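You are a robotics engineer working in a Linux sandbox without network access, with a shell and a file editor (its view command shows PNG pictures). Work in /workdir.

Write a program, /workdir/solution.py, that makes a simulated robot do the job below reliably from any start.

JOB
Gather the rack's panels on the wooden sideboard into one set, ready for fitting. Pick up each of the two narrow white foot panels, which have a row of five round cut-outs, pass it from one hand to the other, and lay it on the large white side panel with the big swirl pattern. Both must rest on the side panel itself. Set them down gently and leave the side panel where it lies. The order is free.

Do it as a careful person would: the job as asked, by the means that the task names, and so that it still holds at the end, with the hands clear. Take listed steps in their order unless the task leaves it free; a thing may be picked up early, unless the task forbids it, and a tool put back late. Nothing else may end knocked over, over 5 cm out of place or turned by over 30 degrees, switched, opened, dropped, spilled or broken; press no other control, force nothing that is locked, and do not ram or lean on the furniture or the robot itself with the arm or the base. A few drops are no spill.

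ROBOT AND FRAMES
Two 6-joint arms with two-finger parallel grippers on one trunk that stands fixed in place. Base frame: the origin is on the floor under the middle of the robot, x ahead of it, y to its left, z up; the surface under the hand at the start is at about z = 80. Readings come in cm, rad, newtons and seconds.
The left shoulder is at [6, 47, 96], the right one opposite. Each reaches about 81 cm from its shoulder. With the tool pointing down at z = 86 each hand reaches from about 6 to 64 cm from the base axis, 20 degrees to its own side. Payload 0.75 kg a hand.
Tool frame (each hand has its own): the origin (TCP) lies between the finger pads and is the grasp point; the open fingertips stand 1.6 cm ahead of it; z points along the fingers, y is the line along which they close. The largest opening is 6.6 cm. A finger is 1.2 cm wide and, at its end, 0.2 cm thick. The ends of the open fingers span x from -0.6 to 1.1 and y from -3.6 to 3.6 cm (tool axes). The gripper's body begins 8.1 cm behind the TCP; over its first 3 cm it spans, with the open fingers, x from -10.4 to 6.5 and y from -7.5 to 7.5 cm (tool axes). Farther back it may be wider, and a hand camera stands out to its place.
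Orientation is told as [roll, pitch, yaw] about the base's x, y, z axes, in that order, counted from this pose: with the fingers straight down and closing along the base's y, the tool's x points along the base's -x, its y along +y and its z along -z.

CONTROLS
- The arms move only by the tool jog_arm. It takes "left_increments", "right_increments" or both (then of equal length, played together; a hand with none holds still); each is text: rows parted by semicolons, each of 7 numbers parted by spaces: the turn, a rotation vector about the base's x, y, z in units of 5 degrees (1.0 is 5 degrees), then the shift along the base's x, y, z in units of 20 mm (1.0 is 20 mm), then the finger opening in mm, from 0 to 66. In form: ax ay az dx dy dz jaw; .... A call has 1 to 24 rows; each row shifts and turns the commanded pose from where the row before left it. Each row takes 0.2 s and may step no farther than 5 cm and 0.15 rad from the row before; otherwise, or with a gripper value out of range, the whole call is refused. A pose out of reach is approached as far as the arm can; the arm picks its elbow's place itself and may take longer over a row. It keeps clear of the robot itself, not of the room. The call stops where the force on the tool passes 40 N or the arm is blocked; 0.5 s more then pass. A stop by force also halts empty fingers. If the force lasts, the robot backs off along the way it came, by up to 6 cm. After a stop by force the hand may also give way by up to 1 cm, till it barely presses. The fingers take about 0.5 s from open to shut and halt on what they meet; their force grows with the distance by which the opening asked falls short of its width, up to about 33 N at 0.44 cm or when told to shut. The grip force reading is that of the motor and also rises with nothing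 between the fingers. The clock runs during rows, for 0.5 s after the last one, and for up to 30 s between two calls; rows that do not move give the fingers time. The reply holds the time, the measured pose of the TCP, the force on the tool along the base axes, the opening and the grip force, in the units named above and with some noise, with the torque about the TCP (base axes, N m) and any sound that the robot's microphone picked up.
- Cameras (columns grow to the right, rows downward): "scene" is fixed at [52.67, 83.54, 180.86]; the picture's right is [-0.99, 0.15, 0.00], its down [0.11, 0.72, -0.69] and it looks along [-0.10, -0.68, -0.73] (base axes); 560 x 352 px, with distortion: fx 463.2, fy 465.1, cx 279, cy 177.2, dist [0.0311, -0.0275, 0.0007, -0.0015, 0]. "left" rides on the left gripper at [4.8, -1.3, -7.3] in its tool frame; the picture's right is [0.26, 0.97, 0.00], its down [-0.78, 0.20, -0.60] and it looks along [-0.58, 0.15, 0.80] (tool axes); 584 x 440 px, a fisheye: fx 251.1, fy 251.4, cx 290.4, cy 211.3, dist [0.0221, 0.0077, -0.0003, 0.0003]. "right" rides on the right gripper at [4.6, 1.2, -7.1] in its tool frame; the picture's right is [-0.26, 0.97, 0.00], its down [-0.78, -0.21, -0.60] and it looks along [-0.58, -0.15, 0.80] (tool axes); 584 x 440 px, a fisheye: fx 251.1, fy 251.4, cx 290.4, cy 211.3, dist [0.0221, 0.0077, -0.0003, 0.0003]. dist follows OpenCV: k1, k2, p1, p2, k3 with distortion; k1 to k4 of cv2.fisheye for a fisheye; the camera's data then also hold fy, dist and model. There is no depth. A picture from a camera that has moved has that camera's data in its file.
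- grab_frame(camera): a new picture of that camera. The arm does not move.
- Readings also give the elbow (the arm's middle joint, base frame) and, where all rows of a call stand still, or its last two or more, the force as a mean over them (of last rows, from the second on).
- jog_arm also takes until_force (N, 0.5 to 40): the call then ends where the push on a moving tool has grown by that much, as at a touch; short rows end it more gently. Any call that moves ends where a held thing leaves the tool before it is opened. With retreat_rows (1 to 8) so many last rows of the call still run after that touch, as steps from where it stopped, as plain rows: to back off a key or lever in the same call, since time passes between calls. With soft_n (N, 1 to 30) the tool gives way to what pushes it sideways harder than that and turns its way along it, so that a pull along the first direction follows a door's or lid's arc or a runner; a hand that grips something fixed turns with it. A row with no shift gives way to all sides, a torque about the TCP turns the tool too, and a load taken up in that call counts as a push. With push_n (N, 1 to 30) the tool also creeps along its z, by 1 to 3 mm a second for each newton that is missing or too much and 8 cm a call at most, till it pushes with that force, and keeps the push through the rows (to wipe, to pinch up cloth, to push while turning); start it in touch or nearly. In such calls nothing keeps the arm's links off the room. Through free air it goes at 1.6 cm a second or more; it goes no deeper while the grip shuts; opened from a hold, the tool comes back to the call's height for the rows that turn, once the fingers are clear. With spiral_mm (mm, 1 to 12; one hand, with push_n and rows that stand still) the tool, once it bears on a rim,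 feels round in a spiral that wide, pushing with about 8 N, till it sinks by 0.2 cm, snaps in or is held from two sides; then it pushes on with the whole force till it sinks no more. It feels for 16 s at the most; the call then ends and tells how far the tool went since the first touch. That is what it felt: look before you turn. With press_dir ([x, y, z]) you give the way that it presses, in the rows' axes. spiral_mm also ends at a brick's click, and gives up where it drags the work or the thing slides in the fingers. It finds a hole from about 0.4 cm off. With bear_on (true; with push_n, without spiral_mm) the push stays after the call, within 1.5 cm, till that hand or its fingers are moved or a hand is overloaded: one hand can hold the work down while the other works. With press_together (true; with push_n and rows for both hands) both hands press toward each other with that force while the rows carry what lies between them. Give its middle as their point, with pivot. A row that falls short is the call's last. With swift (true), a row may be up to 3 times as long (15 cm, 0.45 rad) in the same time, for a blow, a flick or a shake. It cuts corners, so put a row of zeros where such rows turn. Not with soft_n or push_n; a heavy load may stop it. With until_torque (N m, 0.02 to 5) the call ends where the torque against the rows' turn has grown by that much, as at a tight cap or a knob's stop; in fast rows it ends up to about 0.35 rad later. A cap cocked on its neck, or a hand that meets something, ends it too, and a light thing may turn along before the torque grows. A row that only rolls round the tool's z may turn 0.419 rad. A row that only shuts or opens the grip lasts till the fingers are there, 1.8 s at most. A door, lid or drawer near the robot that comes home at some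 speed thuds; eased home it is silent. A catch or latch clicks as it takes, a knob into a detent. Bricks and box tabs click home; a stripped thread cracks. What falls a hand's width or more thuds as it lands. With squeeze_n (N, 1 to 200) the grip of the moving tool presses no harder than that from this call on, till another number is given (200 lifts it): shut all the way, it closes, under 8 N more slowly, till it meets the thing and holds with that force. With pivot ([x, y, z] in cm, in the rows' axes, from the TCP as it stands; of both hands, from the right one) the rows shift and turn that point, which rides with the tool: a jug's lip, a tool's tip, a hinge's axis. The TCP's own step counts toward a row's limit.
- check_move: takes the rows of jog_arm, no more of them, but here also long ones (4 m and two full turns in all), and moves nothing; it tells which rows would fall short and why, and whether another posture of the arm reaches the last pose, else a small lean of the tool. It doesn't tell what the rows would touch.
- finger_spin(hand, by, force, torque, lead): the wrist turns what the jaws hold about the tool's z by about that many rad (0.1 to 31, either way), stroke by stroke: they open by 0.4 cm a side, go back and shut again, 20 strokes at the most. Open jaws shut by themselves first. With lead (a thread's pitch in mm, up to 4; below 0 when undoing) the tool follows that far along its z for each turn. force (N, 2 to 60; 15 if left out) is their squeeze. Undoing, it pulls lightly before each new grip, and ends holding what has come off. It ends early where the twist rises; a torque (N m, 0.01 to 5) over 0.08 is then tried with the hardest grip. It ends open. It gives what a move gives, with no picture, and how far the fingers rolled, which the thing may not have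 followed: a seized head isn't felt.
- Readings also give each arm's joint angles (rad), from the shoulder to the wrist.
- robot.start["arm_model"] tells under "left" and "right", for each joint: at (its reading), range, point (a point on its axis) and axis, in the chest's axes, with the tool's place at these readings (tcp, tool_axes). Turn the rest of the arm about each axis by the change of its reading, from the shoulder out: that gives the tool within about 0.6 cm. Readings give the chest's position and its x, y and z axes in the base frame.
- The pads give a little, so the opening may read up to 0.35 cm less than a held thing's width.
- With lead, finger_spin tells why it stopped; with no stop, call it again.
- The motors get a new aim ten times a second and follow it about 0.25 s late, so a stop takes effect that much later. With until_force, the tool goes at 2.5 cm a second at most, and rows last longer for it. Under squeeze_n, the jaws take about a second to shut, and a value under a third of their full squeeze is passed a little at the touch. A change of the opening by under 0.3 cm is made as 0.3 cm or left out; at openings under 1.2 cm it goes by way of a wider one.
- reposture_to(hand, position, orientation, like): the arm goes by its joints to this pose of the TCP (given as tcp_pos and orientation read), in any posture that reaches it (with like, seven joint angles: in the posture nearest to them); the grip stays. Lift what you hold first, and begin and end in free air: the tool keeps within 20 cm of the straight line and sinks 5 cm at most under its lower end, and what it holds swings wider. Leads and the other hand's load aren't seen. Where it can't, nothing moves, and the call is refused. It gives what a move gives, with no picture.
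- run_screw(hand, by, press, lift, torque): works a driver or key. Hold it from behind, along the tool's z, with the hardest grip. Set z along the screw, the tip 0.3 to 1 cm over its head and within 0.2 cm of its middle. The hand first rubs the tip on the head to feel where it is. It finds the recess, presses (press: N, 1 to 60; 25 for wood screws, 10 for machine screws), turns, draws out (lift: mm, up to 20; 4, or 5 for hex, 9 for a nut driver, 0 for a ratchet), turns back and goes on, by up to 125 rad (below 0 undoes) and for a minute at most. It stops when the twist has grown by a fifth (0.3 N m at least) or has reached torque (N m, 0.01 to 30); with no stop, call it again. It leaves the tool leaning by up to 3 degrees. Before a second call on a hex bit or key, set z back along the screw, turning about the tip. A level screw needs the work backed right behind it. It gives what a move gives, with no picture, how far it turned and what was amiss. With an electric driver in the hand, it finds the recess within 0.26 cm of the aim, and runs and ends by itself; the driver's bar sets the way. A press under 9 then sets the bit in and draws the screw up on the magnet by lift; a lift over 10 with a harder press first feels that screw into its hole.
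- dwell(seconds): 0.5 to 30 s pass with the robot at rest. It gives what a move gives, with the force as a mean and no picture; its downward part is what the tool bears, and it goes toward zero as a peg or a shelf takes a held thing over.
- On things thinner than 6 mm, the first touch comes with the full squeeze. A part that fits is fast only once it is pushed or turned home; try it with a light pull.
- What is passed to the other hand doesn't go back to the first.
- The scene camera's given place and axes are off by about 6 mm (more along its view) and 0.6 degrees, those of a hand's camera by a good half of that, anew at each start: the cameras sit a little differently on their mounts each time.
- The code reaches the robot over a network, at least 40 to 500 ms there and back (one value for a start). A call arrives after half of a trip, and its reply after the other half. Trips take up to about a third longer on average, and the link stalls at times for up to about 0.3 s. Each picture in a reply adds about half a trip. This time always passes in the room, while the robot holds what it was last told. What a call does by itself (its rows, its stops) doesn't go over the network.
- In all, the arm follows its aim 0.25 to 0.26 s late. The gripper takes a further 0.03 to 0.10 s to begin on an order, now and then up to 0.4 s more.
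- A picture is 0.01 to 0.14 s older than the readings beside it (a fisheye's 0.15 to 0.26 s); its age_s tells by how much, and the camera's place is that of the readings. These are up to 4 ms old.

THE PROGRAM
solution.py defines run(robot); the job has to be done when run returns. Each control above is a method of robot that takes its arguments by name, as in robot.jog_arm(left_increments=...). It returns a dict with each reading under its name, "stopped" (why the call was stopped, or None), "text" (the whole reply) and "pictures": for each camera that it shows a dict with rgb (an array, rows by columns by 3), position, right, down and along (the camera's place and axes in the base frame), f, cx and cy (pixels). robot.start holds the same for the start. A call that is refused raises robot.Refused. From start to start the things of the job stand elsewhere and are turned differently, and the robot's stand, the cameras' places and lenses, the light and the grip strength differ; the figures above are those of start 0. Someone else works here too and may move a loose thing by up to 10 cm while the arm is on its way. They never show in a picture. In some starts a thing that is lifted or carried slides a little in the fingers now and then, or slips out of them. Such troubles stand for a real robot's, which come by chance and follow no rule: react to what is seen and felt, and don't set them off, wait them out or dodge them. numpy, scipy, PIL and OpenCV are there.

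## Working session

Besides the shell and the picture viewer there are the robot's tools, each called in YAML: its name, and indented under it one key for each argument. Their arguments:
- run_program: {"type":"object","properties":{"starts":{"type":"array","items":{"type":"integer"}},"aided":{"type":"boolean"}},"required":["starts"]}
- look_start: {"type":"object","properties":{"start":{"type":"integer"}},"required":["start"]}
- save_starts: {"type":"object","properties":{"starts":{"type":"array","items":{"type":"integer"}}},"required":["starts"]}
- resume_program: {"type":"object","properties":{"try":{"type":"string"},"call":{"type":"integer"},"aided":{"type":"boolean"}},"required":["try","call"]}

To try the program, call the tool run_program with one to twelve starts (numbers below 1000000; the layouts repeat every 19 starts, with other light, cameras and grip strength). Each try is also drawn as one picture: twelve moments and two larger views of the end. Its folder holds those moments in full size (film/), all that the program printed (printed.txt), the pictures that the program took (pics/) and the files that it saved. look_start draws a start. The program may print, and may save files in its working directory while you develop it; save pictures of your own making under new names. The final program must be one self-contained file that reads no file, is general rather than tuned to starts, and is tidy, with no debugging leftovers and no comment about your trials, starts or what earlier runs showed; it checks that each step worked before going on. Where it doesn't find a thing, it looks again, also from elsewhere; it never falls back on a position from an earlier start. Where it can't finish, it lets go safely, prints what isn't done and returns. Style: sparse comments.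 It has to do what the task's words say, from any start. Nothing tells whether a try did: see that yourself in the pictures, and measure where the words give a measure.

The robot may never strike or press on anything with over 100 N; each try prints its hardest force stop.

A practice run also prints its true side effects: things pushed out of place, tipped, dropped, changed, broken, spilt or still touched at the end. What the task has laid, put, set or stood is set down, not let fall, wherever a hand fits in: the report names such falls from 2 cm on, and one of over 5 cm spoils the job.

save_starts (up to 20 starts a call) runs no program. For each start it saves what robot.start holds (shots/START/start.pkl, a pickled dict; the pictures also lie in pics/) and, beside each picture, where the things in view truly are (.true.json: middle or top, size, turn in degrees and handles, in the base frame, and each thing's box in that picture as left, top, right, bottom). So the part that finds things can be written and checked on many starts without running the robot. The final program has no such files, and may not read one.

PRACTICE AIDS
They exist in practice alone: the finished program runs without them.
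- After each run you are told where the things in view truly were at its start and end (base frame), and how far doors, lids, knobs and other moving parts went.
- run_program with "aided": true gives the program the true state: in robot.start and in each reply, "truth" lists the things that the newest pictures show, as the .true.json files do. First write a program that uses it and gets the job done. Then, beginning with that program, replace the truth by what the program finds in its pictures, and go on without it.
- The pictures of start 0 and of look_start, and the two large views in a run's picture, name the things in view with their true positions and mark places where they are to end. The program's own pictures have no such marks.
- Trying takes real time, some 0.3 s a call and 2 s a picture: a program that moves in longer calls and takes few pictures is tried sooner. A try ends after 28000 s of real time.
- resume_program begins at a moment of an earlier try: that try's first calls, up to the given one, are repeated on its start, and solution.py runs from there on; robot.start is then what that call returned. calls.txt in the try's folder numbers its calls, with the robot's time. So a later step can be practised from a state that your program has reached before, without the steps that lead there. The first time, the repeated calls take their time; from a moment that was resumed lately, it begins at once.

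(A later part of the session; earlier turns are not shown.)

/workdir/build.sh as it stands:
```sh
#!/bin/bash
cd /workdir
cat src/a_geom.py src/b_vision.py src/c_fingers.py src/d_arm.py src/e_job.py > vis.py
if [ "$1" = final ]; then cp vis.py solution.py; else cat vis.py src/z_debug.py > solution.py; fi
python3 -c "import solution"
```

```bash
cd /workdir && cat src/b_vision.py src/c_fingers.py src/z_debug.py
```

```text
# ---------------------------------------------------------------- panel models

def wheel(x, y, wide=1.0, tall=1.0):
    """Depth inside the holes of one round cut-out; negative on the plastic."""
    r = np.hypot(x / wide, y / tall)
    rings = np.minimum(2.535 - r, np.maximum(r - 1.52, 1.04 - r))
    return np.minimum(rings, np.minimum(abs(x), abs(y)) - 0.22)


def swirl(x, y):
    r = np.hypot(x, y)
    phase = (np.arctan2(y, x) + 0.0835 * r + np.pi / 16 - 0.01) % (np.pi / 8) - np.pi / 16
    arms = abs(phase) * r / np.hypot(1, 0.0835 * r) - 0.35
    return np.minimum(np.minimum(9.0 - r, np.maximum(r - 6.5, 5.63 - r)), arms)


def foot_holes(x, y):
    return wheel(x - PITCH * np.clip(np.round(x / PITCH), -2, 2), y)


def side_holes(x, y):
    return np.maximum.reduce([swirl(x, y), wheel(abs(x) - 7.25, y - 10.6),
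                              wheel(abs(x) - 7.25, y + 10.65, 1.25, 0.8)])


def outline(holes, spacing):
    """Points on the holes' edges, with normals that point into the holes."""
    axis = np.arange(-15, 15, 0.025)
    contours, _ = cv2.findContours((holes(*np.meshgrid(axis, axis)) > 0).astype(np.uint8),
                                   cv2.RETR_LIST, cv2.CHAIN_APPROX_NONE)
    x, y = axis[np.vstack(contours)[::int(spacing / 0.028), 0]].T
    e = 0.08
    slope = np.c_[holes(x + e, y) - holes(x - e, y), holes(x, y + e) - holes(x, y - e), 0 * x] / (2 * e)
    size = norm(slope, axis=1)
    smooth = size > 0.78
    normals = slope[smooth] / size[smooth, None]
    points = np.c_[x, y, 0 * x][smooth] - normals * holes(x, y)[smooth, None]
    return points, normals


class Model:
    """A panel as edge points, and as round marks (kind, x, y) by which it is first found.

    Its pattern repeats under the aliases; the marks leave its turn open by the turns.
    """

    def __init__(self, holes, spacing, marks, across, rim, top, half_turn, aliases, turns):
        points, normals = outline(holes, spacing)
        out, along = np.eye(3)[across], np.eye(3)[1 - across]
        run = np.outer(np.arange(-13, 13.1, 2 * spacing), along) + [0, 0, top]
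        for middle in (-rim, rim):
            for side in (-1, 1):
                points = np.vstack([points, run + out * (middle + 0.15 * side)])
                normals = np.vstack([normals, np.tile(side * out, (len(run), 1))])
        self.points, self.normals = points, normals
        self.tangents = np.cross([0, 0, 1.0], normals)
        self.marks, self.half_turn, self.aliases, self.turns = marks, half_turn, aliases, turns
        self.repeat = 20 if half_turn else 2


MARKS = {"wheel": outline(wheel, 0.1), "swirl": outline(swirl, 0.2)}
FOOT = Model(foot_holes, 0.25, [("wheel", PITCH * k, 0.0) for k in range(-2, 3)],
             1, FOOT_RIM, FOOT_RIM_TOP, True, [flat(PITCH * k, 0, 0) for k in (-3, -2, -1, 1, 2, 3)], [0.0])
SIDE = Model(side_holes, 0.4, [("swirl", 0.0, 0.0), ("wheel", -7.25, 10.6), ("wheel", 7.25, 10.6)],
             0, SIDE_RIM, SIDE_RIM_TOP, False, [flat(0, 0, 0, k * np.pi / 8) for k in range(1, 16)],
             np.linspace(-0.18, 0.18, 9))


def mark_kernel(kind, step):
    """A mark's edge directions, as doubled angles, averaged over all its turns."""
    points, normals = MARKS[kind]
    radius = norm(points, axis=1)
    slant = np.exp(2j * (np.arctan2(normals[:, 1], normals[:, 0]) - np.arctan2(points[:, 1], points[:, 0])))
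    radii = np.arange(0.5, radius.max() + 0.5, 0.05)
    profile = np.exp(-0.5 * ((radii[:, None] - radius) / 0.13) ** 2) @ slant / radii
    half = int(radii[-1] / step)
    x, y = np.meshgrid(*[np.arange(-half, half + 1) * step] * 2)
    kernel = np.interp(np.hypot(x, y), radii, profile, left=0, right=0) * np.exp(2j * np.arctan2(y, x))
    return kernel / abs(kernel).sum()


# ---------------------------------------------------------------- pictures

def camera_pose(picture):
    return pose(picture["position"], np.array([picture["right"], picture["down"], picture["along"]]).T)


def sample(image, uv):
    return map_coordinates(image, [uv[..., 1], uv[..., 0]], order=1, mode="constant")


class Fit:
    """A panel's pose in a picture: score sums the edges' support, quality is its mean."""

    def __init__(self, T, support):
        self.T = T
        self.score = float(np.sum(support - 0.2))
        self.quality = float(np.mean(support)) if len(support) else 0.0


class View:
    def __init__(self, picture, offset=(0, 0, 0)):
        self.picture = picture
        self.camera = shifted(camera_pose(picture), offset)
        self.fisheye = picture["model"] == "fisheye"
        self.sharp = 16 if self.fisheye else 1      # pixels per cm from which an edge counts in full
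        rgb = cv2.GaussianBlur(np.asarray(picture["rgb"], np.float32), (0, 0), 0.8 if self.fisheye else 0.5)
        cast = rgb[rgb.min(2) >= np.percentile(rgb.min(2), 92)].mean(0)
        rgb *= cast.mean() / cast
        self.bright, white = rgb.max(2), rgb.min(2)
        level = np.percentile(white, 92)
        robot = (self.bright < 0.42 * level) & (self.bright - white < 0.25 * self.bright + 3)
        robot = cv2.morphologyEx(robot.astype(np.uint8), cv2.MORPH_OPEN, np.ones((5, 5)))
        self.clear = (cv2.dilate(robot, np.ones((7, 7))) == 0).astype(np.float32)
        self.gy, self.gx = np.gradient(white)
        self.noise = max(0.008 * level, 2.0 * np.median(np.hypot(self.gx, self.gy)[self.clear > 0]))

    def project(self, points):
        p, k = self.picture, self.picture["dist"]
        x, y, z = np.moveaxis((points - self.camera[:3, 3]) @ self.camera[:3, :3], -1, 0)
        r = np.hypot(x, y) + 1e-9
        angle = np.arctan2(r, z)
        if self.fisheye:
            a2 = np.minimum(angle, 1.5) ** 2
            scale = angle * (1 + a2 * (k[0] + a2 * (k[1] + a2 * (k[2] + a2 * k[3])))) / r
            u, v = x * scale, y * scale
        else:
            t = np.tan(np.minimum(angle, 0.95))
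            x, y, t2 = x * t / r, y * t / r, t * t
            scale = 1 + t2 * (k[0] + t2 * (k[1] + t2 * k[4]))
            u = x * scale + 2 * k[2] * x * y + k[3] * (t2 + 2 * x * x)
            v = y * scale + 2 * k[3] * x * y + k[2] * (t2 + 2 * y * y)
        return np.stack([p["f"] * u + p["cx"], p["fy"] * v + p["cy"]], -1)

    def hide(self, foot):
        """Leave out what a foot panel covers."""
        run = np.linspace(-17, 17, 18)
        for near, far in zip(run, run[1:]):
            block = [(x, y, z) for x in (near, far) for y in (-3.9, 3.9) for z in (0, FOOT_RIM_TOP)]
            cv2.fillConvexPoly(self.clear, cv2.convexHull(self.project(apply(foot, block)).astype(np.int32)), 0)

    def edges(self, model, T):
        """The model's edge points that show: index, pixel, normal in the picture, pixels per cm."""
        uv = self.project(apply(T, model.points))
        along = self.project(apply(T, model.points + 0.05 * model.tangents)) - uv
        out = (self.project(apply(T, model.points + 0.05 * model.normals)) - uv) / 0.05
        normal = along[:, ::-1] * [1, -1] / (norm(along, axis=1, keepdims=True) + 1e-9)
        zoom = np.sum(normal * out, 1)
        shown = np.flatnonzero((sample(self.clear, uv) > 0.9) & (abs(zoom) > 1.2))
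        return shown, uv[shown], (normal * np.sign(zoom)[:, None])[shown], abs(zoom[shown])

    def slopes(self, uv, normal):
        gx, gy = sample(self.gx, uv), sample(self.gy, uv)
        return gx * normal[..., 0] + gy * normal[..., 1], gy * normal[..., 0] - gx * normal[..., 1]

    def judge(self, model, T):
        _, uv, normal, _ = self.edges(model, T)
        across, along = self.slopes(uv, normal)
        support = (across ** 2 - along ** 2) / (across ** 2 + along ** 2 + self.noise ** 2)
        return Fit(T, np.where((across > 0) & (support > 0), 0.6 * support, support))

    def solve(self, T, guess, points, residual, weight, slack):
        """One Gauss-Newton step, held to the guess by the slack in height and tilt."""
        pivot = pose(points.mean(0))

        def moved(x):
            return T @ pivot @ pose(x[3:], turn(x[:3])) @ inv(pivot)

        def errors(x):
            M = moved(x)
            off = inv(guess @ pivot) @ M @ pivot
            held = np.r_[turn_of(off[:3, :3]) / [slack[1], slack[1], 0.3], off[:3, 3] / [5, 5, slack[0]]]
            return np.r_[weight * residual(self.project(apply(M, points))), held]

        now = errors(np.zeros(6))
        jacobian = np.stack([(errors(1e-4 * e) - now) / 1e-4 for e in np.eye(6)], 1)
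        return moved(-np.linalg.lstsq(jacobian, now, rcond=None)[0])

    def refine(self, model, T, guess, slack):
        for reach in (0.45, 0.35, 0.28, 0.22, 0.16, 0.12, 0.1):
            shown, uv, normal, zoom = self.edges(model, T)
            if len(shown) < 40:
                break
            spread = np.maximum(reach * zoom, 1.0)
            offsets = np.linspace(-1.5, 1.5, 19) * spread[:, None]
            across, along = self.slopes(uv[:, None] + offsets[..., None] * normal[:, None], normal[:, None])
            size = np.maximum(abs(across) - 0.7 * abs(along), 0)
            left, middle, right = size[:, :-2], size[:, 1:-1], size[:, 2:]
            merit = middle / (middle + 2 * self.noise) * ((middle >= left) & (middle > right))
            merit *= np.where(across[:, 1:-1] < 0, 1, 0.55) * np.exp(-0.5 * np.linspace(-4 / 3, 4 / 3, 17) ** 2)
            best = np.arange(len(shown)), merit.argmax(1)
            bend = np.maximum(2 * middle[best] - left[best] - right[best], 1e-6)
            found = offsets[:, 1:-1][best] + np.clip(0.5 * (right[best] - left[best]) / bend, -1, 1) * spread / 6
            target = uv + found[:, None] * normal
            weight = 0.3 * merit[best] * np.minimum(zoom / self.sharp, 1) / np.hypot(1, 2 * found / spread)
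            T = self.solve(T, guess, model.points[shown], lambda q: np.sum((q - target) * normal, 1), weight, slack)
        return self.judge(model, T)

    def mark_maps(self, kinds, plane, half, step):
        """How well each kind of mark fits at each cell of a grid on the plane."""
        x, y = np.meshgrid(*[np.arange(-h, h, step) for h in half])
        uv = self.project(apply(plane, np.stack([x, y, 0 * x], -1))).astype(np.float32)
        gx, gy = (cv2.remap(g * self.clear, uv, None, cv2.INTER_LINEAR) for g in (self.gx, self.gy))
        dy, dx = np.gradient(uv, axis=(0, 1))
        slope = gx * dx[..., 0] + gy * dx[..., 1] + 1j * (gx * dy[..., 0] + gy * dy[..., 1])
        power = gx ** 2 + gy ** 2
        field = slope ** 2 / (abs(slope) ** 2 + 1e-9) * power / (power + self.noise ** 2)
        maps = {}
        for kind in kinds:
            kernel = mark_kernel(kind, step)
            maps[kind] = sum(cv2.filter2D(np.float32(part(field)), -1, np.float32(part(kernel)),
                                          borderType=cv2.BORDER_CONSTANT) for part in (np.real, np.imag))
        return maps

    def layouts(self, model, plane, room, swing, most):
        """The likeliest placings of the model's marks about the plane's origin, as (worth, pose, pixels)."""
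        distance = norm(plane[:3, 3] - self.camera[:3, 3])
        step = float(np.clip(distance / self.picture["f"], 0.08, 0.18))
        spots = np.array([m[1:] for m in model.marks])
        half = np.add(room, [15.5, 3.5 + 12 * np.sin(min(swing, 1.6))] if model is FOOT else 16.5)
        maps = self.mark_maps({m[0] for m in model.marks}, plane, half, step)
        near = 2 * int(0.55 / step) + 1
        spread = {kind: cv2.dilate(m, np.ones((near, near))) for kind, m in maps.items()}
        swing = min(swing, np.pi / 2 if model.half_turn else np.pi)
        yaws, scales = (a.ravel() for a in np.meshgrid(np.arange(-swing, swing, 0.035), [0.92, 0.96, 1, 1.04, 1.08]))
        arms = (spots @ [1, 1j]) * (scales * np.exp(1j * yaws))[:, None]
        rows = []
        for k, (kind, _, _) in enumerate(model.marks):
            peaks = np.argwhere((maps[kind] == spread[kind]) & (maps[kind] > 0.1))
            for i, j in peaks[np.argsort(-maps[kind][tuple(peaks.T)])[:25]]:
                centres = (j * step - half[0]) + 1j * (i * step - half[1]) - arms[:, k]
                at = centres[:, None] + arms
                cells = np.stack([at.real + half[0], at.imag + half[1]], -1) / step
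                worth = sum((sample(spread[m[0]], cells[:, n]) + 0.3 * sample(maps[m[0]], cells[:, n]))
                            * (3 if m[0] == "swirl" else 1) for n, m in enumerate(model.marks))
                worth[(abs(centres.real) > room[0]) | (abs(centres.imag) > room[1])] = 0
                best = worth.argmax()
                rows.append((worth[best], centres[best], yaws[best], cells[best]))
        kept = []
        for worth, centre, yaw, cells in sorted(rows, key=lambda row: -row[0]):
            if worth < 0.15 or len(kept) == most:
                break
            apart = [((centre - c) * np.exp(-1j * a), np.sin(yaw - a)) for _, c, a, _ in kept]
            if any(abs(d.real) < model.repeat and abs(d.imag) < 2 and abs(a) < 0.15 for d, a in apart):
                continue
            seen = []
            for (kind, x, y), cell in zip(model.marks, cells):
                j, i = np.maximum(np.round(cell).astype(int) - near // 2, 0)
                patch = maps[kind][i:i + near, j:j + near]
                if patch.size and patch.max() > 0.12:
                    top = np.unravel_index(patch.argmax(), patch.shape)
                    spot = [(j + top[1]) * step - half[0], (i + top[0]) * step - half[1], 0]
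                    seen.append([x, y, 0, *self.project(apply(plane, spot)), patch.max()])
            if seen:
                kept.append((worth, centre, yaw, np.array(seen)))
        return [(worth, plane @ flat(c.real, c.imag, 0, yaw), seen) for worth, c, yaw, seen in kept]

    def best_of(self, model, poses):
        return max((self.judge(model, T) for T in poses), key=lambda fit: fit.score, default=None)

    def best_alias(self, model, fit, plane, room, slack):
        poses = [fit.T @ alias for alias in model.aliases]
        other = self.best_of(model, [T for T in poses if np.all(abs(apply(inv(plane), T[:3, 3])[:2]) < room)])
        if other is None or other.score < 0.6 * fit.score:
            return fit
        return max(fit, self.refine(model, other.T, other.T, slack), key=lambda fit: fit.score)

    def find(self, model, plane, room, swing=np.pi, heights=(0.0,), most=4):
        """Fits of the model, best first, whose middle is within room of the plane's origin."""
        slack = (1.5, 0.07) if self.fisheye else (0.4, 0.006)
        layouts = [row for h in heights for row in self.layouts(model, plane @ flat(0, 0, h), room, swing, most)]
        fits = [self.refine(model, plane, plane, slack)]
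        for _, guess, seen in sorted(layouts, key=lambda row: -row[0])[:most + len(heights)]:
            T = guess
            for _ in range(2):
                T = self.solve(T, guess, seen[:, :3], lambda q: (q - seen[:, 3:5]).ravel(),
                               np.repeat(2 * seen[:, 5], 2), slack)
            T = self.best_of(model, [T @ flat(0, 0, 0, by) for by in model.turns]).T
            fits.append(self.refine(model, T, guess, slack))
        fits = [self.best_alias(model, fit, plane, room, slack) for fit in fits]
        return sorted(fits, key=lambda fit: -fit.score)

    def best(self, model, plane, room, swing=np.pi, heights=(-1.5, 1.5), accept=lambda T: True, faint=False):
        """The best sound fit, or None."""
        score, quality = (20, 0.27) if faint else (50, 0.4 if self.fisheye else 0.3)
        for fit in self.find(model, plane, room, swing, heights):
            if fit.score > score and fit.quality > quality and accept(fit.T):
                return fit
        return None

    def track(self, model, expected, close=False, accept=lambda T: True):
        """The pose of a panel that should be as expected but may have been moved, or None.

        From close by one cut-out looks like the next, so there the nearest fit stands against those in line with it.
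        """
        swing, heights = (0.02, (-1.4, -0.7, 0, 0.7, 1.4)) if close else (0.15, (-2, 0, 2))
        fit = self.best(model, expected, (2.9, 2.9), swing, heights, accept, faint=close)
        if fit is None or not close or fit.quality < 0.5:
            other = self.best(model, expected, (14, 14), np.pi, (-1.5, 0, 1.5), accept)
            if fit is None:
                fit = other
            elif other is not None and other.score > 1.1 * fit.score and not (close and in_line(fit.T, other.T, 1)):
                fit = other
        return None if fit is None else facing(fit.T, expected[:3, 0])

def finger_outline(width):
    """Points on the edges of both fingers, their directions, and a point inside each (tool frame)."""
    near, far = np.array([0.5, 0, TIP]), np.array([-0.5, 0, TIP])
    lines = [(near + [0, 0.18, 0], np.array([0.362, 0.97, -2.0]), np.linspace(0.1, 1, 14)),
             (far, np.array([-0.962, 0.27, -2.5]), np.linspace(0.1, 1, 14)),
             (near, far - near, np.linspace(0.15, 0.85, 10))]
    points = np.vstack([start + np.outer(shares, run) for start, run, shares in lines])
    runs = np.vstack([np.tile(run / norm(run), (len(shares), 1)) for _, run, shares in lines])
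    inside = np.tile([0.2, 0.3, 0.2], (len(points), 1))
    half, mirror = np.array([0, width / 2, 0]), np.array([1, -1, 1])
    return [np.vstack([a, a * mirror]) for a in (points + half, runs, inside + half)]


def camera_error(picture, tool, width):
    """How far the camera truly lies from its given place (tool axes), judged by the fingers, and the share of them seen."""
    view = View(picture)
    points, runs, inside = finger_outline(width)

    def pixels(error, of=points):
        return view.project(apply(tool, of - np.asarray(error)[..., None, :]))

    along = pixels(np.zeros(3), points + 0.05 * runs) - pixels(np.zeros(3))
    normal = along[:, ::-1] * [1, -1] / norm(along, axis=1, keepdims=True)
    normal *= np.sign(np.sum(normal * (pixels(np.zeros(3)) - pixels(np.zeros(3), inside)), 1))[:, None]

    def rise(image, uv, normal):
        return sample(image, uv + normal) - sample(image, uv - normal)

    steps = np.arange(-1.3, 1.31, 0.1)
    grid = np.stack(np.meshgrid(steps, steps, 1.6 * steps[::2]), -1).reshape(-1, 3) @ (inv(tool) @ view.camera)[:3, :3].T
    shade = np.log(cv2.GaussianBlur(view.bright, (0, 0), 1.2) + 10)
    error = grid[np.tanh(4 * rise(shade, pixels(grid), 1.5 * normal)).mean(1).argmax()]
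    for reach in (4.0, 3.0, 2.0):
        offsets = np.arange(-reach, reach + 0.01, 0.1)
        uv = pixels(error)
        rises = rise(view.bright, uv[:, None] + offsets[:, None] * normal[:, None], normal[:, None])
        found = offsets[rises.argmax(1)]
        seen = (rises.max(1) > 3 * view.noise) & (abs(found) < reach - 0.05)
        weight = seen / np.hypot(1, 3 * found / reach)
        jacobian = np.stack([np.sum((pixels(error + 0.01 * e) - uv) * normal, 1) / 0.01 for e in np.eye(3)], 1)
        error = error + np.linalg.lstsq(jacobian * weight[:, None], found * weight, rcond=None)[0]
    return error, np.mean(seen & (abs(found) < 1))



# ---- development hooks (not part of the final program)
import time as _time, pickle as _pickle
np.set_printoptions(suppress=True, precision=2, linewidth=220)
_state = {"n": 0, "truth": None, "t": 0, "jogs": []}
_print, _log = print, open("log.txt", "w")


def print(*a):
    _print(*a, file=_log, flush=True)
    if str(a[0]).startswith(("Trying", "Not done", "END", "Could", "Both")):
        _print("#%d" % _state["n"], *[str(x)[:170] for x in a])



def _fmt(T):
    e = np.degrees(Rotation.from_matrix(T[:3, :3]).as_euler("xyz"))
    return "[%.2f %.2f %.2f | r%.1f p%.1f y%.1f]" % (*T[:3, 3], *e)


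class _Spy:
    def __init__(self, robot):
        self._r, self.start, self.Refused = robot, robot.start, robot.Refused

    def __getattr__(self, name):
        f = getattr(self._r, name)

        def call(**kw):
            r = f(**kw)
            _state["n"] += 1
            _state["t"] = r.get("t", _state["t"])
            if name == "grab_frame":
                tr = [(t["name"][6:10], t["centre"], t["yaw"], t["tilt"]) for t in r.get("truth", []) if "panel" in t["name"] and "goal" not in t["name"]]
                if tr != _state["truth"] and tr:
                    print("      TRUTH", tr)
                _state["truth"] = tr
                print("  #%d pic %s" % (_state["n"], kw["camera"]))
            elif name == "jog_arm":
                _state["jogs"].append((kw, {k: v for k, v in r.items() if k != "pictures"}))
                for h in ("left", "right"):
                    if h + "_increments" in kw:
                        print("  #%d t%.1f %s rows%d -> %s F%s w%.2f g%.0f %s" % (_state["n"], r["t"], h[0], kw[h + "_increments"].count(";") + 1, r[h + "_tcp_pos"], r[h + "_ft_force"], r[h + "_width"], r[h + "_gripper_force"], r["stopped"] or ""))
                extra = [l for l in r["text"].splitlines() if not l.startswith(("t:", "left_", "right_", "chest", "left joints", "right joints", "stop"))]
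                if extra:
                    print("      TEXT", extra)
            return r
        return call


_find = View.find
def _find2(self, model, *a, **k):
    t0 = _time.process_time()
    fits = _find(self, model, *a, **k)
    print("      find %s %.1fs" % ("FOOT" if model is FOOT else "SIDE", _time.process_time() - t0), " ".join("%d/%.2f/0 %s" % (f.score, f.quality, _fmt(f.T)) for f in fits[:1]), [int(f.score) for f in fits[1:]])
    return fits
View.find = _find2

_off = Arm.off_grip
def _off2(self, panel):
    o = _off(self, panel)
    print("      off_grip", o, np.degrees(turn_of(panel[:3, :3].T @ self.tool[:3, :3] @ self.grip(panel, 0)[:3, :3].T @ panel[:3, :3])))
    return o
Arm.off_grip = _off2


def _wrap(name):
    f = getattr(Job, name)

    def g(self, *a, **k):
        print("==", name, " ".join(x.hand if isinstance(x, Arm) else _fmt(x) if isinstance(x, np.ndarray) and x.shape == (4, 4) else "" for x in a))
        r = f(self, *a, **k)
        if name == "watch" and r is not None:
            print("      REL", _fmt(inv(r[0]) @ r[1]))
        return r
    setattr(Job, name, g)


for _n in ("find_foot", "take", "check_grip", "carry", "let_go", "hand_over", "watch", "lay", "park", "back_off", "inspect", "put_down"):
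    if hasattr(Job, _n):
        _wrap(_n)
_run = run


def run(robot):
    try:
        _run(_Spy(robot))
    finally:
        _pickle.dump(({k: v for k, v in robot.start.items() if k != "pictures"}, _state["jogs"]), open("jogs.pkl", "wb"))
    print("END t", _state["t"], "calls", _state["n"])


_nudge = Arm.nudge
def _nudge2(self, target, **how):
    want = twist(self.tool, target); q = np.linalg.solve(self.jacobian(), want); q0 = self.joints; w0 = self.way
    _nudge(self, target, **how)
    e = twist(target, self.tool)
    print("      nudge", want[:3], "err", e[:3], np.degrees(e[3:]).round(1), "dq", (q * 1000).round().astype(int), "got", ((self.joints - q0) * 1000).round().astype(int), "way", w0.round(1), "sag", self.sag[:3])
Arm.nudge = _nudge2
```

```bash
cd /workdir && ./build.sh && rm -f log.txt; ls runs | tail -40; ls runs/015_start208; sed -n 1,400p runs/015_start208/log.txt | grep -n -E "Trying|REL|== (lay|inspect|watch)|find" | sed -n 1,120p
```

```text
012_start107
012_start32
013_start101
013_start102
013_start103
013_start104
013_start105
013_start106
013_start107
014_start21
014_start23
014_start29
014_start30
014_start33
014_start34
014_start35
014_start36
015_start203
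015_start204
015_start205
015_start206
015_start207
015_start208
015_start209
015_start210
015_start211
015_start212
015_start213
015_start214
016_start212
017_start212
018_start212
019_start212
020_start0
020_start12
020_start3
020_start5
021_start212
022_start212
022_start3
calls.txt
film
film.png
jogs.pkl
log.txt
pics
printed.txt
solution.py
1:      find SIDE 0.4s 358/0.48/0 [47.46 -0.33 80.07 | r0.1 p0.0 y-1.2] [358, 355, -164, -276]
4:      find FOOT 0.3s 430/0.60/0 [41.64 36.61 80.17 | r-0.0 p0.1 y-71.8] [-108, -185, -255, -293]
5:== find_foot left
8:      find FOOT 0.8s 622/0.87/0 [42.36 36.35 79.83 | r-0.5 p-1.0 y-70.5] [617, 610, 8, -84, -89, -121, -155]
12:      find FOOT 0.3s 649/0.81/0 [42.63 36.13 80.57 | r-1.1 p-1.1 y-70.5] [646, 94, 65, -32, -202]
13:      find FOOT 0.7s 649/0.81/0 [42.63 36.13 80.57 | r-1.1 p-1.1 y-70.5] [647, 570, 77, -53, -63, -109, -136]
18:      find FOOT 0.3s 366/0.88/0 [42.63 36.19 80.53 | r-1.2 p-1.1 y-70.4] [366, 366, 366, 366, 365, -74, -87, -200, -203]
23:      find FOOT 0.3s 314/0.79/0 [42.67 36.31 80.54 | r-1.2 p-1.0 y-70.3] [313, 313, 313, 313, 50, -67]
28:      find FOOT 0.3s 277/0.77/0 [42.77 36.27 80.52 | r-1.3 p-1.0 y-70.3] [277, 277, 276, 61, -73]
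34:      find FOOT 0.2s 217/0.96/0 [42.80 36.18 80.56 | r-1.3 p-1.0 y-70.2] [217, 217, 217, 217, -32, -53]
41:      find FOOT 0.2s 157/0.74/0 [43.82 0.46 89.31 | r1.3 p5.1 y-89.2] [157, 156, 155, 154, -51, -52, -69]
47:      find FOOT 0.3s 136/0.66/0 [43.74 0.03 89.88 | r-0.3 p0.6 y-89.9] [136, 136, 136, -48, -52, -58]
52:      find FOOT 0.3s 342/0.54/0 [43.16 0.37 87.79 | r-1.1 p1.4 y93.4] [-63, -104, -139, -140, -157, -159, -166]
53:      find FOOT 0.6s 340/0.54/0 [43.16 0.37 87.81 | r-1.1 p1.3 y93.4] [89, -42, -99, -132, -139, -213, -216]
58:      find FOOT 0.3s 191/0.65/0 [42.75 0.63 88.05 | r-3.6 p1.7 y94.1] [191, 190, 189, 47, -4, -23, -108, -176]
63:      find FOOT 0.3s 148/0.55/0 [42.61 0.81 88.38 | r-4.8 p1.6 y94.2] [147, 146, 74, -3, -30, -119]
68:      find FOOT 0.2s 154/0.56/0 [42.60 0.87 88.39 | r-4.9 p1.1 y94.5] [154, 154, 106, -47, -79]
74:      find FOOT 0.2s 124/0.60/0 [42.61 0.88 88.40 | r-5.1 p0.9 y94.7] [124, 123, 123, -15, -21]
85:      find FOOT 0.2s 122/0.59/0 [42.60 0.83 88.28 | r-5.1 p1.1 y94.6] [121, 121, 121, 117, -16]
87:== lay right left
93:      find FOOT 0.3s 69/0.42/0 [47.59 -7.80 89.74 | r1.1 p3.4 y-0.4] [16, 13, -28, -33, -42, -46]
94:      find FOOT 0.9s 81/0.44/0 [41.60 -7.74 90.04 | r1.6 p3.9 y-0.3] [-45, -58, -68, -127, -129, -135, -167]
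97:== watch left [47.46 -0.33 80.25 | r0.0 p0.0 y-1.2] [47.59 -7.80 89.74 | r1.1 p3.4 y-0.4]
99:      find FOOT 0.3s 367/0.56/0 [47.46 -9.73 88.54 | r1.4 p7.2 y-4.4] [279, -59, -81, -91, -92, -172, -201]
100:      find FOOT 0.7s 372/0.57/0 [47.45 -9.69 88.59 | r1.4 p7.3 y-4.6] [329, 7, -99, -126, -172, -192, -225]
101:      find SIDE 0.5s 656/0.79/0 [48.06 -0.25 79.75 | r-1.0 p1.7 y0.1] [652, 651, 639, -19]
102:      find SIDE 1.0s 661/0.79/0 [48.06 -0.25 79.75 | r-1.2 p2.0 y0.0] [661, 661, 660, 656, 655, 653, 651]
103:      REL [-0.87 -9.63 8.60 | r2.5 p5.6 y-4.4]
106:== watch left [48.06 -0.25 79.75 | r-1.0 p1.7 y0.1] [48.26 -7.74 86.08 | r-1.0 p1.7 y0.1]
108:      find FOOT 0.3s 505/0.68/0 [48.35 -8.17 85.84 | r-0.6 p2.8 y-1.5] [505, 504, 491, -120, -122, -233]
109:      find FOOT 0.8s 506/0.68/0 [48.32 -8.11 85.93 | r-0.4 p3.1 y-1.8] [505, 505, 495, -89, -91, -125, -148]
110:      find SIDE 0.4s 572/0.86/0 [48.05 -0.20 79.77 | r-1.1 p2.0 y0.0] [572, 569, 567]
111:      find SIDE 0.8s 572/0.86/0 [48.06 -0.21 79.77 | r-1.1 p2.0 y0.0] [572, 572, 572, 572, 570, 570, -46]
112:      REL [0.09 -8.03 5.95 | r0.5 p1.2 y-1.6]
115:== watch left [48.06 -0.25 79.75 | r-1.0 p1.7 y0.1] [48.26 -7.74 86.08 | r-1.0 p1.7 y0.1]
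117:      find FOOT 0.3s 467/0.65/0 [48.25 -7.51 86.19 | r-0.4 p2.2 y-0.3] [463, 462, 442, -89, -134, -155]
118:      find FOOT 0.8s 468/0.65/0 [48.26 -7.53 86.16 | r-0.4 p2.1 y-0.2] [462, 462, 448, -78, -84, -96, -106]
119:      find SIDE 0.4s 557/0.86/0 [48.02 -0.18 79.92 | r-1.2 p2.5 y0.0] [555, 554, 554]
120:      find SIDE 0.8s 556/0.86/0 [48.05 -0.19 79.81 | r-1.1 p2.0 y-0.1] [555, 554, 554, 554, 554, 554, -49]
121:      REL [-0.01 -7.37 6.31 | r0.6 p0.5 y-0.4]
124:== watch left [48.06 -0.25 79.75 | r-1.0 p1.7 y0.1] [48.19 -7.79 83.58 | r-1.0 p1.7 y0.1]
126:      find FOOT 0.3s 551/0.75/0 [48.57 -8.15 83.59 | r-1.1 p1.3 y-0.0] [549, 548, 545, -68, -111]
127:      find FOOT 0.8s 551/0.75/0 [48.57 -8.15 83.59 | r-1.1 p1.3 y0.0] [549, 548, 547, 10, 7, -115, -153]
128:      find SIDE 0.5s 520/0.85/0 [48.05 -0.20 79.74 | r-1.1 p2.0 y0.0] [520, 520, 518, -25, -97]
129:      find SIDE 1.0s 520/0.85/0 [48.05 -0.20 79.75 | r-1.2 p2.1 y-0.0] [520, 520, 520, 520, 520, 520, 519]
130:      REL [0.38 -7.96 3.72 | r-0.1 p-0.3 y-0.1]
133:== watch left [48.06 -0.25 79.75 | r-1.0 p1.7 y0.1] [48.14 -7.81 82.08 | r-1.0 p1.7 y0.1]
135:      find FOOT 0.3s 562/0.79/0 [48.36 -7.89 82.20 | r-1.1 p1.5 y0.2] [562, 561, 553, -74, -125, -226]
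136:      find FOOT 0.8s 562/0.79/0 [48.34 -7.84 82.29 | r-0.9 p1.6 y0.1] [562, 562, 557, 39, -3, -9, -32]
137:      find SIDE 0.5s 496/0.85/0 [48.10 -0.11 79.74 | r-1.1 p1.8 y-0.1] [496, 490, 484, -20, -120]
138:      find SIDE 0.9s 498/0.85/0 [48.07 -0.09 79.81 | r-1.1 p1.9 y-0.2] [496, 496, 496, 496, 496, 496, 494]
139:      REL [0.21 -7.83 2.32 | r-0.0 p-0.4 y0.3]
147:== inspect right
149:== watch right [47.46 -0.33 80.25 | r0.0 p0.0 y-1.2] [47.51 -8.17 82.57 | r-0.0 p-0.4 y-0.8]
151:      find FOOT 0.3s 599/0.77/0 [49.32 -7.64 82.17 | r-1.1 p-2.5 y3.3] [586, 570, -138, -181, -184, -218]
152:      find FOOT 0.7s 599/0.77/0 [49.32 -7.64 82.17 | r-1.1 p-2.5 y3.3] [595, 580, -69, -71, -98, -120, -138]
153:      find SIDE 0.5s 297/0.61/0 [49.22 0.12 78.47 | r-0.2 p-0.6 y5.3] [273, 11, 8, -81, -157, -163, -198]
154:      find SIDE 0.7s 324/0.64/0 [49.12 -0.04 78.81 | r-1.0 p-0.7 y5.2] [324, 306, 265, 260, 237, 124, -81]
155:      REL [-0.58 -7.75 3.68 | r-0.9 p-2.0 y-2.0]
156:Trying again: the foot panel does not rest well on the rims
162:== find_foot right
165:      find FOOT 0.7s 661/0.83/0 [48.84 -7.25 82.17 | r-2.7 p-3.1 y3.7] [657, 511, 468, 118, -45, -60, -65]
169:      find FOOT 0.3s 536/0.79/0 [48.54 -5.75 83.20 | r-2.7 p-2.9 y4.7] [535, -94, -120, -160, -211, -250, -273]
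170:      find FOOT 0.6s 536/0.79/0 [48.54 -5.74 83.20 | r-2.7 p-2.9 y4.7] [535, 55, -99, -111, -117, -133, -158]
175:      find FOOT 0.3s 297/0.88/0 [48.41 -5.62 83.22 | r-3.0 p-2.8 y4.9] [297, 297, 297, 296, 296, -75, -76, -147]
180:      find FOOT 0.3s 255/0.83/0 [48.27 -5.53 83.15 | r-2.7 p-2.6 y5.2] [253, 251, 251, 250, -52, -58, -59, -167, -191]
185:      find FOOT 0.2s 214/0.77/0 [48.19 -5.45 83.15 | r-2.5 p-3.0 y5.3] [214, 214, 211, 26, -46]
191:      find FOOT 0.2s 180/0.89/0 [48.21 -5.43 83.17 | r-2.1 p-2.8 y5.6] [180, 180, 180, 59, -43]
193:== lay right left
198:      find FOOT 0.2s 92/0.49/0 [47.44 -7.88 88.18 | r-0.1 p0.0 y-1.4] [92, -12, -35, -41, -49]
199:      find FOOT 0.7s 98/0.51/0 [41.45 -7.73 88.17 | r0.0 p-0.0 y-1.4] [-15, -77, -105, -106, -120, -139, -194]
202:== watch left [47.46 -0.33 80.25 | r0.0 p0.0 y-1.2] [47.44 -7.88 88.18 | r-0.1 p0.0 y-1.4]
204:      find FOOT 0.4s 479/0.66/0 [47.26 -9.70 87.24 | r-0.4 p3.7 y-6.5] [473, -8, -101, -129, -136, -202, -239]
205:      find FOOT 0.7s 478/0.66/0 [47.26 -9.69 87.25 | r-0.4 p3.7 y-6.5] [473, 83, -101, -121, -140, -142, -158]
206:      find SIDE 0.5s 600/0.85/0 [47.98 -0.19 79.66 | r-1.0 p1.5 y-0.1] [597, 597, 595, -210]
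207:      find SIDE 1.0s 601/0.85/0 [47.97 -0.19 79.68 | r-1.0 p1.5 y-0.1] [601, 601, 601, 598, 597, 595, -34]
208:      REL [-0.91 -9.64 7.39 | r0.7 p2.3 y-6.4]
211:== watch left [47.98 -0.19 79.66 | r-1.0 p1.5 y-0.1] [48.14 -7.69 85.98 | r-1.0 p1.5 y-0.1]
213:      find FOOT 0.3s 437/0.64/0 [48.22 -7.47 86.61 | r-0.4 p3.9 y-0.0] [432, 415, 414, -143, -144, -147, -171]
214:      find FOOT 0.8s 437/0.64/0 [48.23 -7.48 86.59 | r-0.5 p3.8 y0.0] [431, 422, 414, 26, -51, -61, -125]
215:      find SIDE 0.5s 521/0.86/0 [47.95 -0.13 79.77 | r-0.9 p1.9 y-0.1] [520, 519, 518, -36]
216:      find SIDE 1.0s 521/0.86/0 [47.98 -0.15 79.68 | r-1.0 p1.9 y-0.1] [521, 520, 520, 520, 520, 519, 506]
217:      REL [0.07 -7.39 6.83 | r0.5 p2.4 y0.1]
220:== watch left [47.98 -0.19 79.66 | r-1.0 p1.5 y-0.1] [48.07 -7.73 83.48 | r-1.0 p1.5 y-0.1]
222:      find FOOT 0.3s 570/0.78/0 [48.43 -7.95 83.27 | r-0.6 p2.2 y-0.8] [570, 567, 567, -120, -135]
223:      find FOOT 0.8s 570/0.78/0 [48.43 -7.95 83.27 | r-0.6 p2.2 y-0.8] [569, 568, 568, -5, -8, -45, -53]
224:      find SIDE 0.5s 467/0.85/0 [47.93 -0.13 79.77 | r-1.0 p1.9 y-0.2] [467, 464, 463, -22, -121, -168]
225:      find SIDE 0.9s 467/0.85/0 [47.93 -0.13 79.77 | r-1.0 p1.9 y-0.2] [467, 466, 466, 466, 466, 465, 464]
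226:      REL [0.36 -7.81 3.49 | r0.4 p0.7 y-0.8]
229:== watch left [47.98 -0.19 79.66 | r-1.0 p1.5 y-0.1] [48.03 -7.75 81.98 | r-1.0 p1.5 y-0.1]
231:      find FOOT 0.3s 581/0.81/0 [48.46 -7.71 82.10 | r-0.7 p1.2 y-0.1] [581, 581, 576, -98, -105]
232:      find FOOT 0.7s 581/0.81/0 [48.46 -7.71 82.10 | r-0.7 p1.2 y-0.1] [581, 581, 578, 57, 48, -13, -18]
233:      find SIDE 0.4s 434/0.81/0 [48.33 -0.13 79.09 | r-0.0 p1.2 y1.6] [433, 433, 412, -14]
234:      find SIDE 0.9s 433/0.83/0 [47.99 -0.09 79.69 | r-0.9 p1.7 y-0.2] [433, 433, 433, 433, 433, 433, -151]
235:      REL [0.42 -7.55 2.33 | r0.2 p-0.3 y-0.0]
243:== inspect right
245:== watch right [47.46 -0.33 80.25 | r0.0 p0.0 y-1.2] [47.74 -7.89 82.58 | r0.2 p-0.3 y-1.2]
247:      find FOOT 0.3s 574/0.73/0 [49.42 -7.50 82.00 | r-0.8 p-2.3 y4.1] [572, 541, -122, -129, -221]
248:      find FOOT 0.7s 579/0.74/0 [49.46 -7.43 81.82 | r-0.8 p-2.7 y3.9] [574, 552, -69, -95, -101, -129, -136]
249:      find SIDE 0.5s 231/0.58/0 [48.76 0.15 78.25 | r-0.3 p-0.5 y5.6] [149, -2, -30, -43, -108, -116, -129]
250:      find SIDE 0.8s 246/0.60/0 [48.65 -0.08 78.66 | r-0.8 p-0.6 y5.4] [240, 239, 236, 167, 147, -19, -43]
251:      REL [-0.06 -7.69 3.70 | r-0.5 p-1.8 y-1.5]
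252:Trying again: the foot panel does not rest well on the rims
258:== find_foot right
261:      find FOOT 0.9s 654/0.83/0 [49.26 -7.02 82.14 | r-2.6 p-3.0 y4.3] [646, 502, 447, -46, -50, -90, -90]
265:      find FOOT 0.4s 513/0.79/0 [48.86 -5.58 83.17 | r-2.6 p-2.8 y5.3] [508, -74, -110, -157, -172, -211, -286]
266:      find FOOT 0.9s 512/0.79/0 [48.86 -5.58 83.16 | r-2.5 p-2.8 y5.3] [508, 8, -68, -95, -105, -120, -151]
271:      find FOOT 0.4s 283/0.89/0 [48.81 -5.47 83.16 | r-2.7 p-2.8 y5.4] [283, 282, 282, 282, 281, -66, -72, -130, -150]
276:      find FOOT 0.4s 246/0.86/0 [48.63 -5.39 83.01 | r-2.7 p-2.6 y5.6] [246, 246, 246, 245, -55, -55, -64, -135, -145]
281:      find FOOT 0.3s 205/0.77/0 [48.75 -5.18 83.07 | r-2.5 p-2.7 y5.7] [204, 204, 204, 17, -43]
287:      find FOOT 0.3s 173/0.87/0 [48.81 -5.14 83.06 | r-2.6 p-2.5 y6.3] [173, 173, 172, 138, -52, -52, -67]
289:== lay right left
294:      find FOOT 0.3s 91/0.49/0 [47.27 -8.13 87.88 | r-0.3 p-0.0 y-1.4] [91, 91, -39, -42]
295:      find FOOT 0.9s 91/0.49/0 [41.28 -7.99 87.86 | r-0.1 p-0.0 y-1.4] [-63, -90, -91, -126, -127, -129, -162]
298:== watch left [47.46 -0.33 80.25 | r0.0 p0.0 y-1.2] [47.27 -8.13 87.88 | r-0.3 p-0.0 y-1.4]
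300:      find FOOT 0.4s 340/0.56/0 [47.11 -10.25 86.81 | r-0.9 p2.5 y-5.6] [321, -61, -106, -144, -146, -181, -273]
301:      find FOOT 0.8s 340/0.56/0 [47.10 -10.20 86.88 | r-0.9 p2.7 y-5.8] [321, 162, -35, -73, -146, -158, -182]
302:      find SIDE 0.6s 665/0.82/0 [47.93 -0.36 79.63 | r-1.1 p1.5 y-0.0] [661, 659, 655]
303:      find SIDE 1.0s 665/0.82/0 [47.92 -0.36 79.67 | r-1.1 p1.6 y-0.1] [663, 662, 662, 662, 661, 659, 658]
304:      REL [-1.00 -10.03 6.96 | r0.3 p1.1 y-5.5]
```

```bash
cd /workdir && cat mont.py last.py summ.py exp.py; cat src/x_map.py
```

```text
"""mont.py RUN [indices of the program's pictures, 0-based, negatives allowed] -> tmp/a.png"""
import cv2,numpy as np,glob,sys,re,os
run=glob.glob('/workdir/runs/%s*'%sys.argv[1])[0]
f=[x for x in sorted(glob.glob(run+'/pics/*.png')) if '/000_' not in x]
calls=[int(m) for m in re.findall(r'#(\d+) pic',open(run+('/log.txt' if os.path.exists(run+'/log.txt') else '/printed.txt')).read())]
if len(calls)!=len(f): calls=[int(l.split()[0]) for l in open(run+'/calls.txt') if 'grab_frame' in l][-len(f):]
by=dict(zip(calls,f))
if __name__=='__main__':
    want=[int(a) for a in sys.argv[2:]] or calls
    ims=[]
    for c in want:
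        im=np.zeros((440,584,3),np.uint8); a=cv2.imread(by[c]); im[:a.shape[0],:a.shape[1]]=a
        cv2.putText(im,'#%d %s'%(c,os.path.basename(by[c])[:-4]),(5,25),0,0.7,(0,0,255),2); ims.append(im)
    w=3 if len(ims)<=9 else 5
    w=min(w,len(ims))
    while len(ims)%w: ims.append(ims[0]*0)
    M=np.vstack([np.hstack(ims[k:k+w]) for k in range(0,len(ims),w)])
    if w==5: M=cv2.resize(M,None,fx=.6,fy=.6,interpolation=cv2.INTER_AREA)
    cv2.imwrite('/workdir/tmp/a.png',M)
import cv2,numpy as np,glob,sys
f=[x for x in sorted(glob.glob('/workdir/runs/%s*/pics/*.png'%sys.argv[1])) if '/000_' not in x][-int(sys.argv[2]):]
ims=[]
for x in f:
    im=np.zeros((440,584,3),np.uint8); a=cv2.imread(x); im[:a.shape[0],:a.shape[1]]=a; cv2.putText(im,x.split('/')[-3][:3]+' '+x.split('/')[-1],(5,25),0,0.7,(0,0,255),2); ims.append(im)
w=min(3,len(ims))
while len(ims)%w: ims.append(ims[0]*0)
cv2.imwrite('/workdir/tmp/a.png',np.vstack([np.hstack(ims[k:k+w]) for k in range(0,len(ims),w)]))
import sys,re,glob,ast,numpy as np
np.set_printoptions(suppress=True,precision=1,linewidth=200)
for d in sorted(glob.glob('/workdir/runs/%s*'%sys.argv[1]),key=lambda x:int(x.split('start')[1])):
    L=open(d+'/log.txt').read().splitlines(); out=[]; phase=None; last=None; rel=None; F=None; grips=[]; lays=[]; qs=[]; jumps=[]; truth=None; widths=[]; n=0; hold=False
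    for i,l in enumerate(L):
        if l.startswith('=='):
            p=l.split()[1]
            if p=='inspect' and phase=='lay': lays.append('F%s %s>'%(F,rel))
            if p in('take','lay','inspect','find_foot','carry'): phase='lay' if (p=='carry' and phase=='lay') else p
            sub=p
        m=re.search(r'#(\d+) t\S+ \w rows\d+ -> .* F(\[.*\]) w(\S+) g(\d+)',l)
        if m:
            n=int(m[1]); f=np.array(ast.literal_eval(m[2])); hold=float(m[3])<0.6
            if hold: widths.append(float(m[3]))
        if 'nudge' in l and phase=='lay': F=int(f[2])
        m=re.search(r'off_grip (\[[^\]]*\])',l)
        if m and sub=='check_grip': o=np.array(m[1][1:-1].split(),float); grips.append(o)
        m=re.search(r'REL \[(\S+) (\S+) (\S+) \| r(\S+) p(\S+) y(\S+)\]',l)
        if m:
            rel='(%.1f %.1f z%.1f y%.0f)'%tuple(float(m[k]) for k in (1,2,3,6))
            if phase=='inspect' and lays and lays[-1].endswith('>'): lays[-1]+=rel
        if 'TRUTH' in l:
            t=ast.literal_eval(l.split('TRUTH')[1].strip())
            if truth and len(t)==len(truth) and phase in('find_foot','take') and not hold:
                for a,b in zip(t,truth):
                    if np.linalg.norm(np.array(a[1])-b[1])>1.5 and a[1][2]<85 and b[1][2]<85: jumps.append((n,b,a))
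            truth=t
    g=np.array(grips)
    print(d.split('/')[-1],'grip min',g.min(0),'max',g.max(0),'w',min(widths),max(widths),' '.join(lays),jumps or '')
import sys
open('/workdir/solution.py','w').write('''
import numpy as np
def run(robot):
    def jog(rows):
        r=robot.jog_arm(right_increments=";".join(" ".join("%%.5f"%%n for n in row) for row in rows)); print(r["right_tcp_pos"],r["right_ft_force"],r["right_width"]); return r
    def look():
        r=robot.grab_frame(camera="right")
        for t in r.get("truth",[]):
            if "liner" in t["name"]: print({k:v for k,v in t.items() if k in("centre","size")})
    def still(jaw,n=4): return jog([[0]*6+[jaw]]*n)
    def up(dz,jaw,n=2): return jog([[0,0,0,0,0,dz/2/n,jaw]]*n+[[0]*6+[jaw]])
    def relax(jaw=26): return jog([[0.02944,-0.06717,0.01999,0.04592,0.03631,0.22086,jaw],[0]*6+[jaw]])
    %s
'''%sys.argv[1])


def run(robot):
    global GRIP_AT
    job = Job(robot)
    scene = View(robot.start["pictures"]["scene"])
    job.find_side(scene)
    left, right = job.arms
    job.park(left); job.park(right)
    job.loose = job.guess_foot(right, scene)
    log = open("map.txt", "w")
    def truth(cam="right"):
        r = robot.grab_frame(camera=cam)
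        t = r["truth"]
        foot = min((x for x in t if x["name"] == "white foot panel"), key=lambda x: x["centre"][1])
        cloth = [x for x in t if "liner" in x["name"]][0]
        return foot, cloth
    for u in __US__:
        GRIP_AT = u
        try:
            job.pick(right)
            off = right.off_grip(job.loose)
            foot, cloth = truth()
            home = right.tool
            right.follow([shifted(right.tool, [0, 0, 5])], speed=1.5)
            foot2, cloth2 = truth()
            print(dict(u=u, off=off.round(2).tolist(), yaw=float(yaw_of(job.loose)), foot=foot, cloth=cloth, cloth2=cloth2), file=log, flush=True)
            right.nudge(shifted(home, [0, 0, 1.5]), speed=1.5)
            right.nudge(home, speed=0.5, touching=True)
            right.let_go()
        except Trouble as t:
            print("trouble", u, t)
            right.let_go()
```

```bash
cd /workdir && cat pl.py | head -80; sed -n 140,157p runs/015_start208/log.txt; grep -n -A12 "== inspect" runs/015_start208/log.txt | grep -E "pic|REL|SIDE"
```

```text
import cv2,numpy as np,glob,re,os,json
def pics(run):
    run=glob.glob('/workdir/runs/%s'%run)[0]
    f=[x for x in sorted(glob.glob(run+'/pics/*.png')) if '/000_' not in x]
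    calls=[int(l.split()[0]) for l in open(run+'/calls.txt') if 'grab_frame' in l][-len(f):]
    def load(c):
        x=dict(zip(calls,f))[c]; j=json.load(open(x[:-4]+'.json')); p=dict(j)
        p['rgb']=cv2.imread(x)[:,:,::-1].copy()
        for k in ('position','right','down','along','dist'): p[k]=np.array(p[k],float)
        return p
    return load
def overlay(v,m,T,scale=2):
    im=cv2.resize(v.picture['rgb'],None,fx=scale,fy=scale,interpolation=cv2.INTER_CUBIC)
    sh,uv,n,z=v.edges(m,T); a,b=v.slopes(uv,n); s=(a*a-b*b)/(a*a+b*b+v.noise**2)
    for u,k,aa in zip(uv,s,a): cv2.circle(im,tuple(int(round(((x+.5)*scale-.5)*4)) for x in u),6,((0,255,0) if aa<0 else (0,200,255)) if k>0.3 else (255,0,0),-1,shift=2)
    return im
def viewer(run,V):
    """call -> View with the finger-calibrated camera offset, as the program made it"""
    import pickle
    n=int(run.split('start')[1]); load=pics(run); d=glob.glob('/workdir/runs/%s'%run)[0]
    st=pickle.load(open(d+'/jogs.pkl','rb'))[0] if os.path.exists(d+'/jogs.pkl') else pickle.load(open('/workdir/shots/%d/start.pkl'%n,'rb'))
    cal={}
    for h in ('left','right'):
        x=glob.glob(d+'/pics/000_%s.png'%h); x=x[0] if x else '/workdir/shots/%d/pics/000_%s.png'%(n,h)
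        p=json.load(open(x[:-4]+'.json')); p['rgb']=cv2.imread(x)[:,:,::-1].copy()
        for k in ('position','right','down','along','dist'): p[k]=np.array(p[k],float)
        tool=V.pose(st[h+'_tcp_pos'],V.Rotation.from_euler('xyz',st[h+'_orientation']).as_matrix()@V.DOWN)
        cal[h]=(V.inv(tool)@V.camera_pose(p),V.camera_error(p,tool,st[h+'_width'])[0])
    def view(c,h):
        p=load(c)
        if h=='scene': return V.View(p)
        tool=V.camera_pose(p)@V.inv(cal[h][0]); v=V.View(p,tool[:3,:3]@cal[h][1]); v.tool=tool
        return v
    return view
  #49 t96.2 r rows2 -> [39.1, -10.08, 84.91] F[-1.6, -5.8, 2.2] w0.21 g26 
  #50 t97.8 r rows4 -> [39.13, -10.08, 84.93] F[-2.0, -2.6, 2.3] w1.39 g0 
  #51 t99.7 r rows5 -> [38.37, -10.12, 86.02] F[9.1, 12.2, -5.8] w1.41 g0 
      nudge [-0.64 -0.    1.13] err [-0.12 -0.04 -0.04] [-0.4  0.1 -0.3] dq [ 12 -31   9  13  24  -8] got [ 16 -27   6  13  35  -4] way [ 0.5  0.5  0.5 -0.5 -0.5  0.5] sag [0.3  0.42 0.5 ]
  #52 t101.5 r rows5 -> [34.49, -10.03, 92.19] F[0.5, -0.3, -9.4] w2.61 g0 
== park left
  #53 t104.6 l rows11 -> [41.31, 36.02, 98.52] F[14.5, -4.7, 1.4] w6.59 g0 
== inspect right
  #54 t107.1 r rows8 -> [42.45, -14.6, 102.97] F[-13.2, -9.8, -6.9] w6.59 g0 
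== watch right [47.46 -0.33 80.25 | r0.0 p0.0 y-1.2] [47.51 -8.17 82.57 | r-0.0 p-0.4 y-0.8]
  #55 pic right
      find FOOT 0.3s 599/0.77/0 [49.32 -7.64 82.17 | r-1.1 p-2.5 y3.3] [586, 570, -138, -181, -184, -218]
      find FOOT 0.7s 599/0.77/0 [49.32 -7.64 82.17 | r-1.1 p-2.5 y3.3] [595, 580, -69, -71, -98, -120, -138]
      find SIDE 0.5s 297/0.61/0 [49.22 0.12 78.47 | r-0.2 p-0.6 y5.3] [273, 11, 8, -81, -157, -163, -198]
      find SIDE 0.7s 324/0.64/0 [49.12 -0.04 78.81 | r-1.0 p-0.7 y5.2] [324, 306, 265, 260, 237, 124, -81]
      REL [-0.58 -7.75 3.68 | r-0.9 p-2.0 y-2.0]
Trying again: the foot panel does not rest well on the rims
== back_off left right
150-  #55 pic right
153-      find SIDE 0.5s 297/0.61/0 [49.22 0.12 78.47 | r-0.2 p-0.6 y5.3] [273, 11, 8, -81, -157, -163, -198]
154-      find SIDE 0.7s 324/0.64/0 [49.12 -0.04 78.81 | r-1.0 p-0.7 y5.2] [324, 306, 265, 260, 237, 124, -81]
155-      REL [-0.58 -7.75 3.68 | r-0.9 p-2.0 y-2.0]
246-  #87 pic right
249-      find SIDE 0.5s 231/0.58/0 [48.76 0.15 78.25 | r-0.3 p-0.5 y5.6] [149, -2, -30, -43, -108, -116, -129]
250-      find SIDE 0.8s 246/0.60/0 [48.65 -0.08 78.66 | r-0.8 p-0.6 y5.4] [240, 239, 236, 167, 147, -19, -43]
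251-      REL [-0.06 -7.69 3.70 | r-0.5 p-1.8 y-1.5]
351-  #121 pic right
354-      find SIDE 0.5s 345/0.62/0 [49.21 -0.12 79.53 | r-1.1 p-0.4 y5.2] [336, 115, -72, -141, -147, -185, -195]
355-      find SIDE 0.7s 363/0.65/0 [49.35 0.12 79.03 | r-1.2 p-1.0 y5.3] [353, 350, 344, 342, 339, 207, -72]
356-      REL [-0.02 -7.50 2.69 | r0.6 p-2.7 y-0.9]
503-  #174 pic left
508-      find SIDE 0.4s 226/0.69/0 [48.06 -0.38 80.05 | r-0.1 p0.9 y0.0] [225, 217, 189, 32, 32, -60, -90]
509-      find SIDE 0.5s 236/0.72/0 [48.10 -0.46 79.86 | r-0.9 p1.2 y0.1] [231, 231, 226, 226, 223, 220, 200]
510-      REL [-0.04 7.65 2.03 | r-1.1 p-0.0 y0.9]
516-  #177 pic right
521-      find SIDE 0.3s 179/0.60/0 [48.77 -0.52 80.03 | r-0.5 p0.2 y6.2] [154, 57, -14, -100, -102]
522-      find SIDE 0.5s 205/0.67/0 [48.85 -0.18 79.59 | r-0.8 p0.0 y5.6] [197, 194, 194, 191, 188, -6, -14]
523-      REL [0.09 -7.35 2.35 | r0.4 p-3.9 y-1.5]
```

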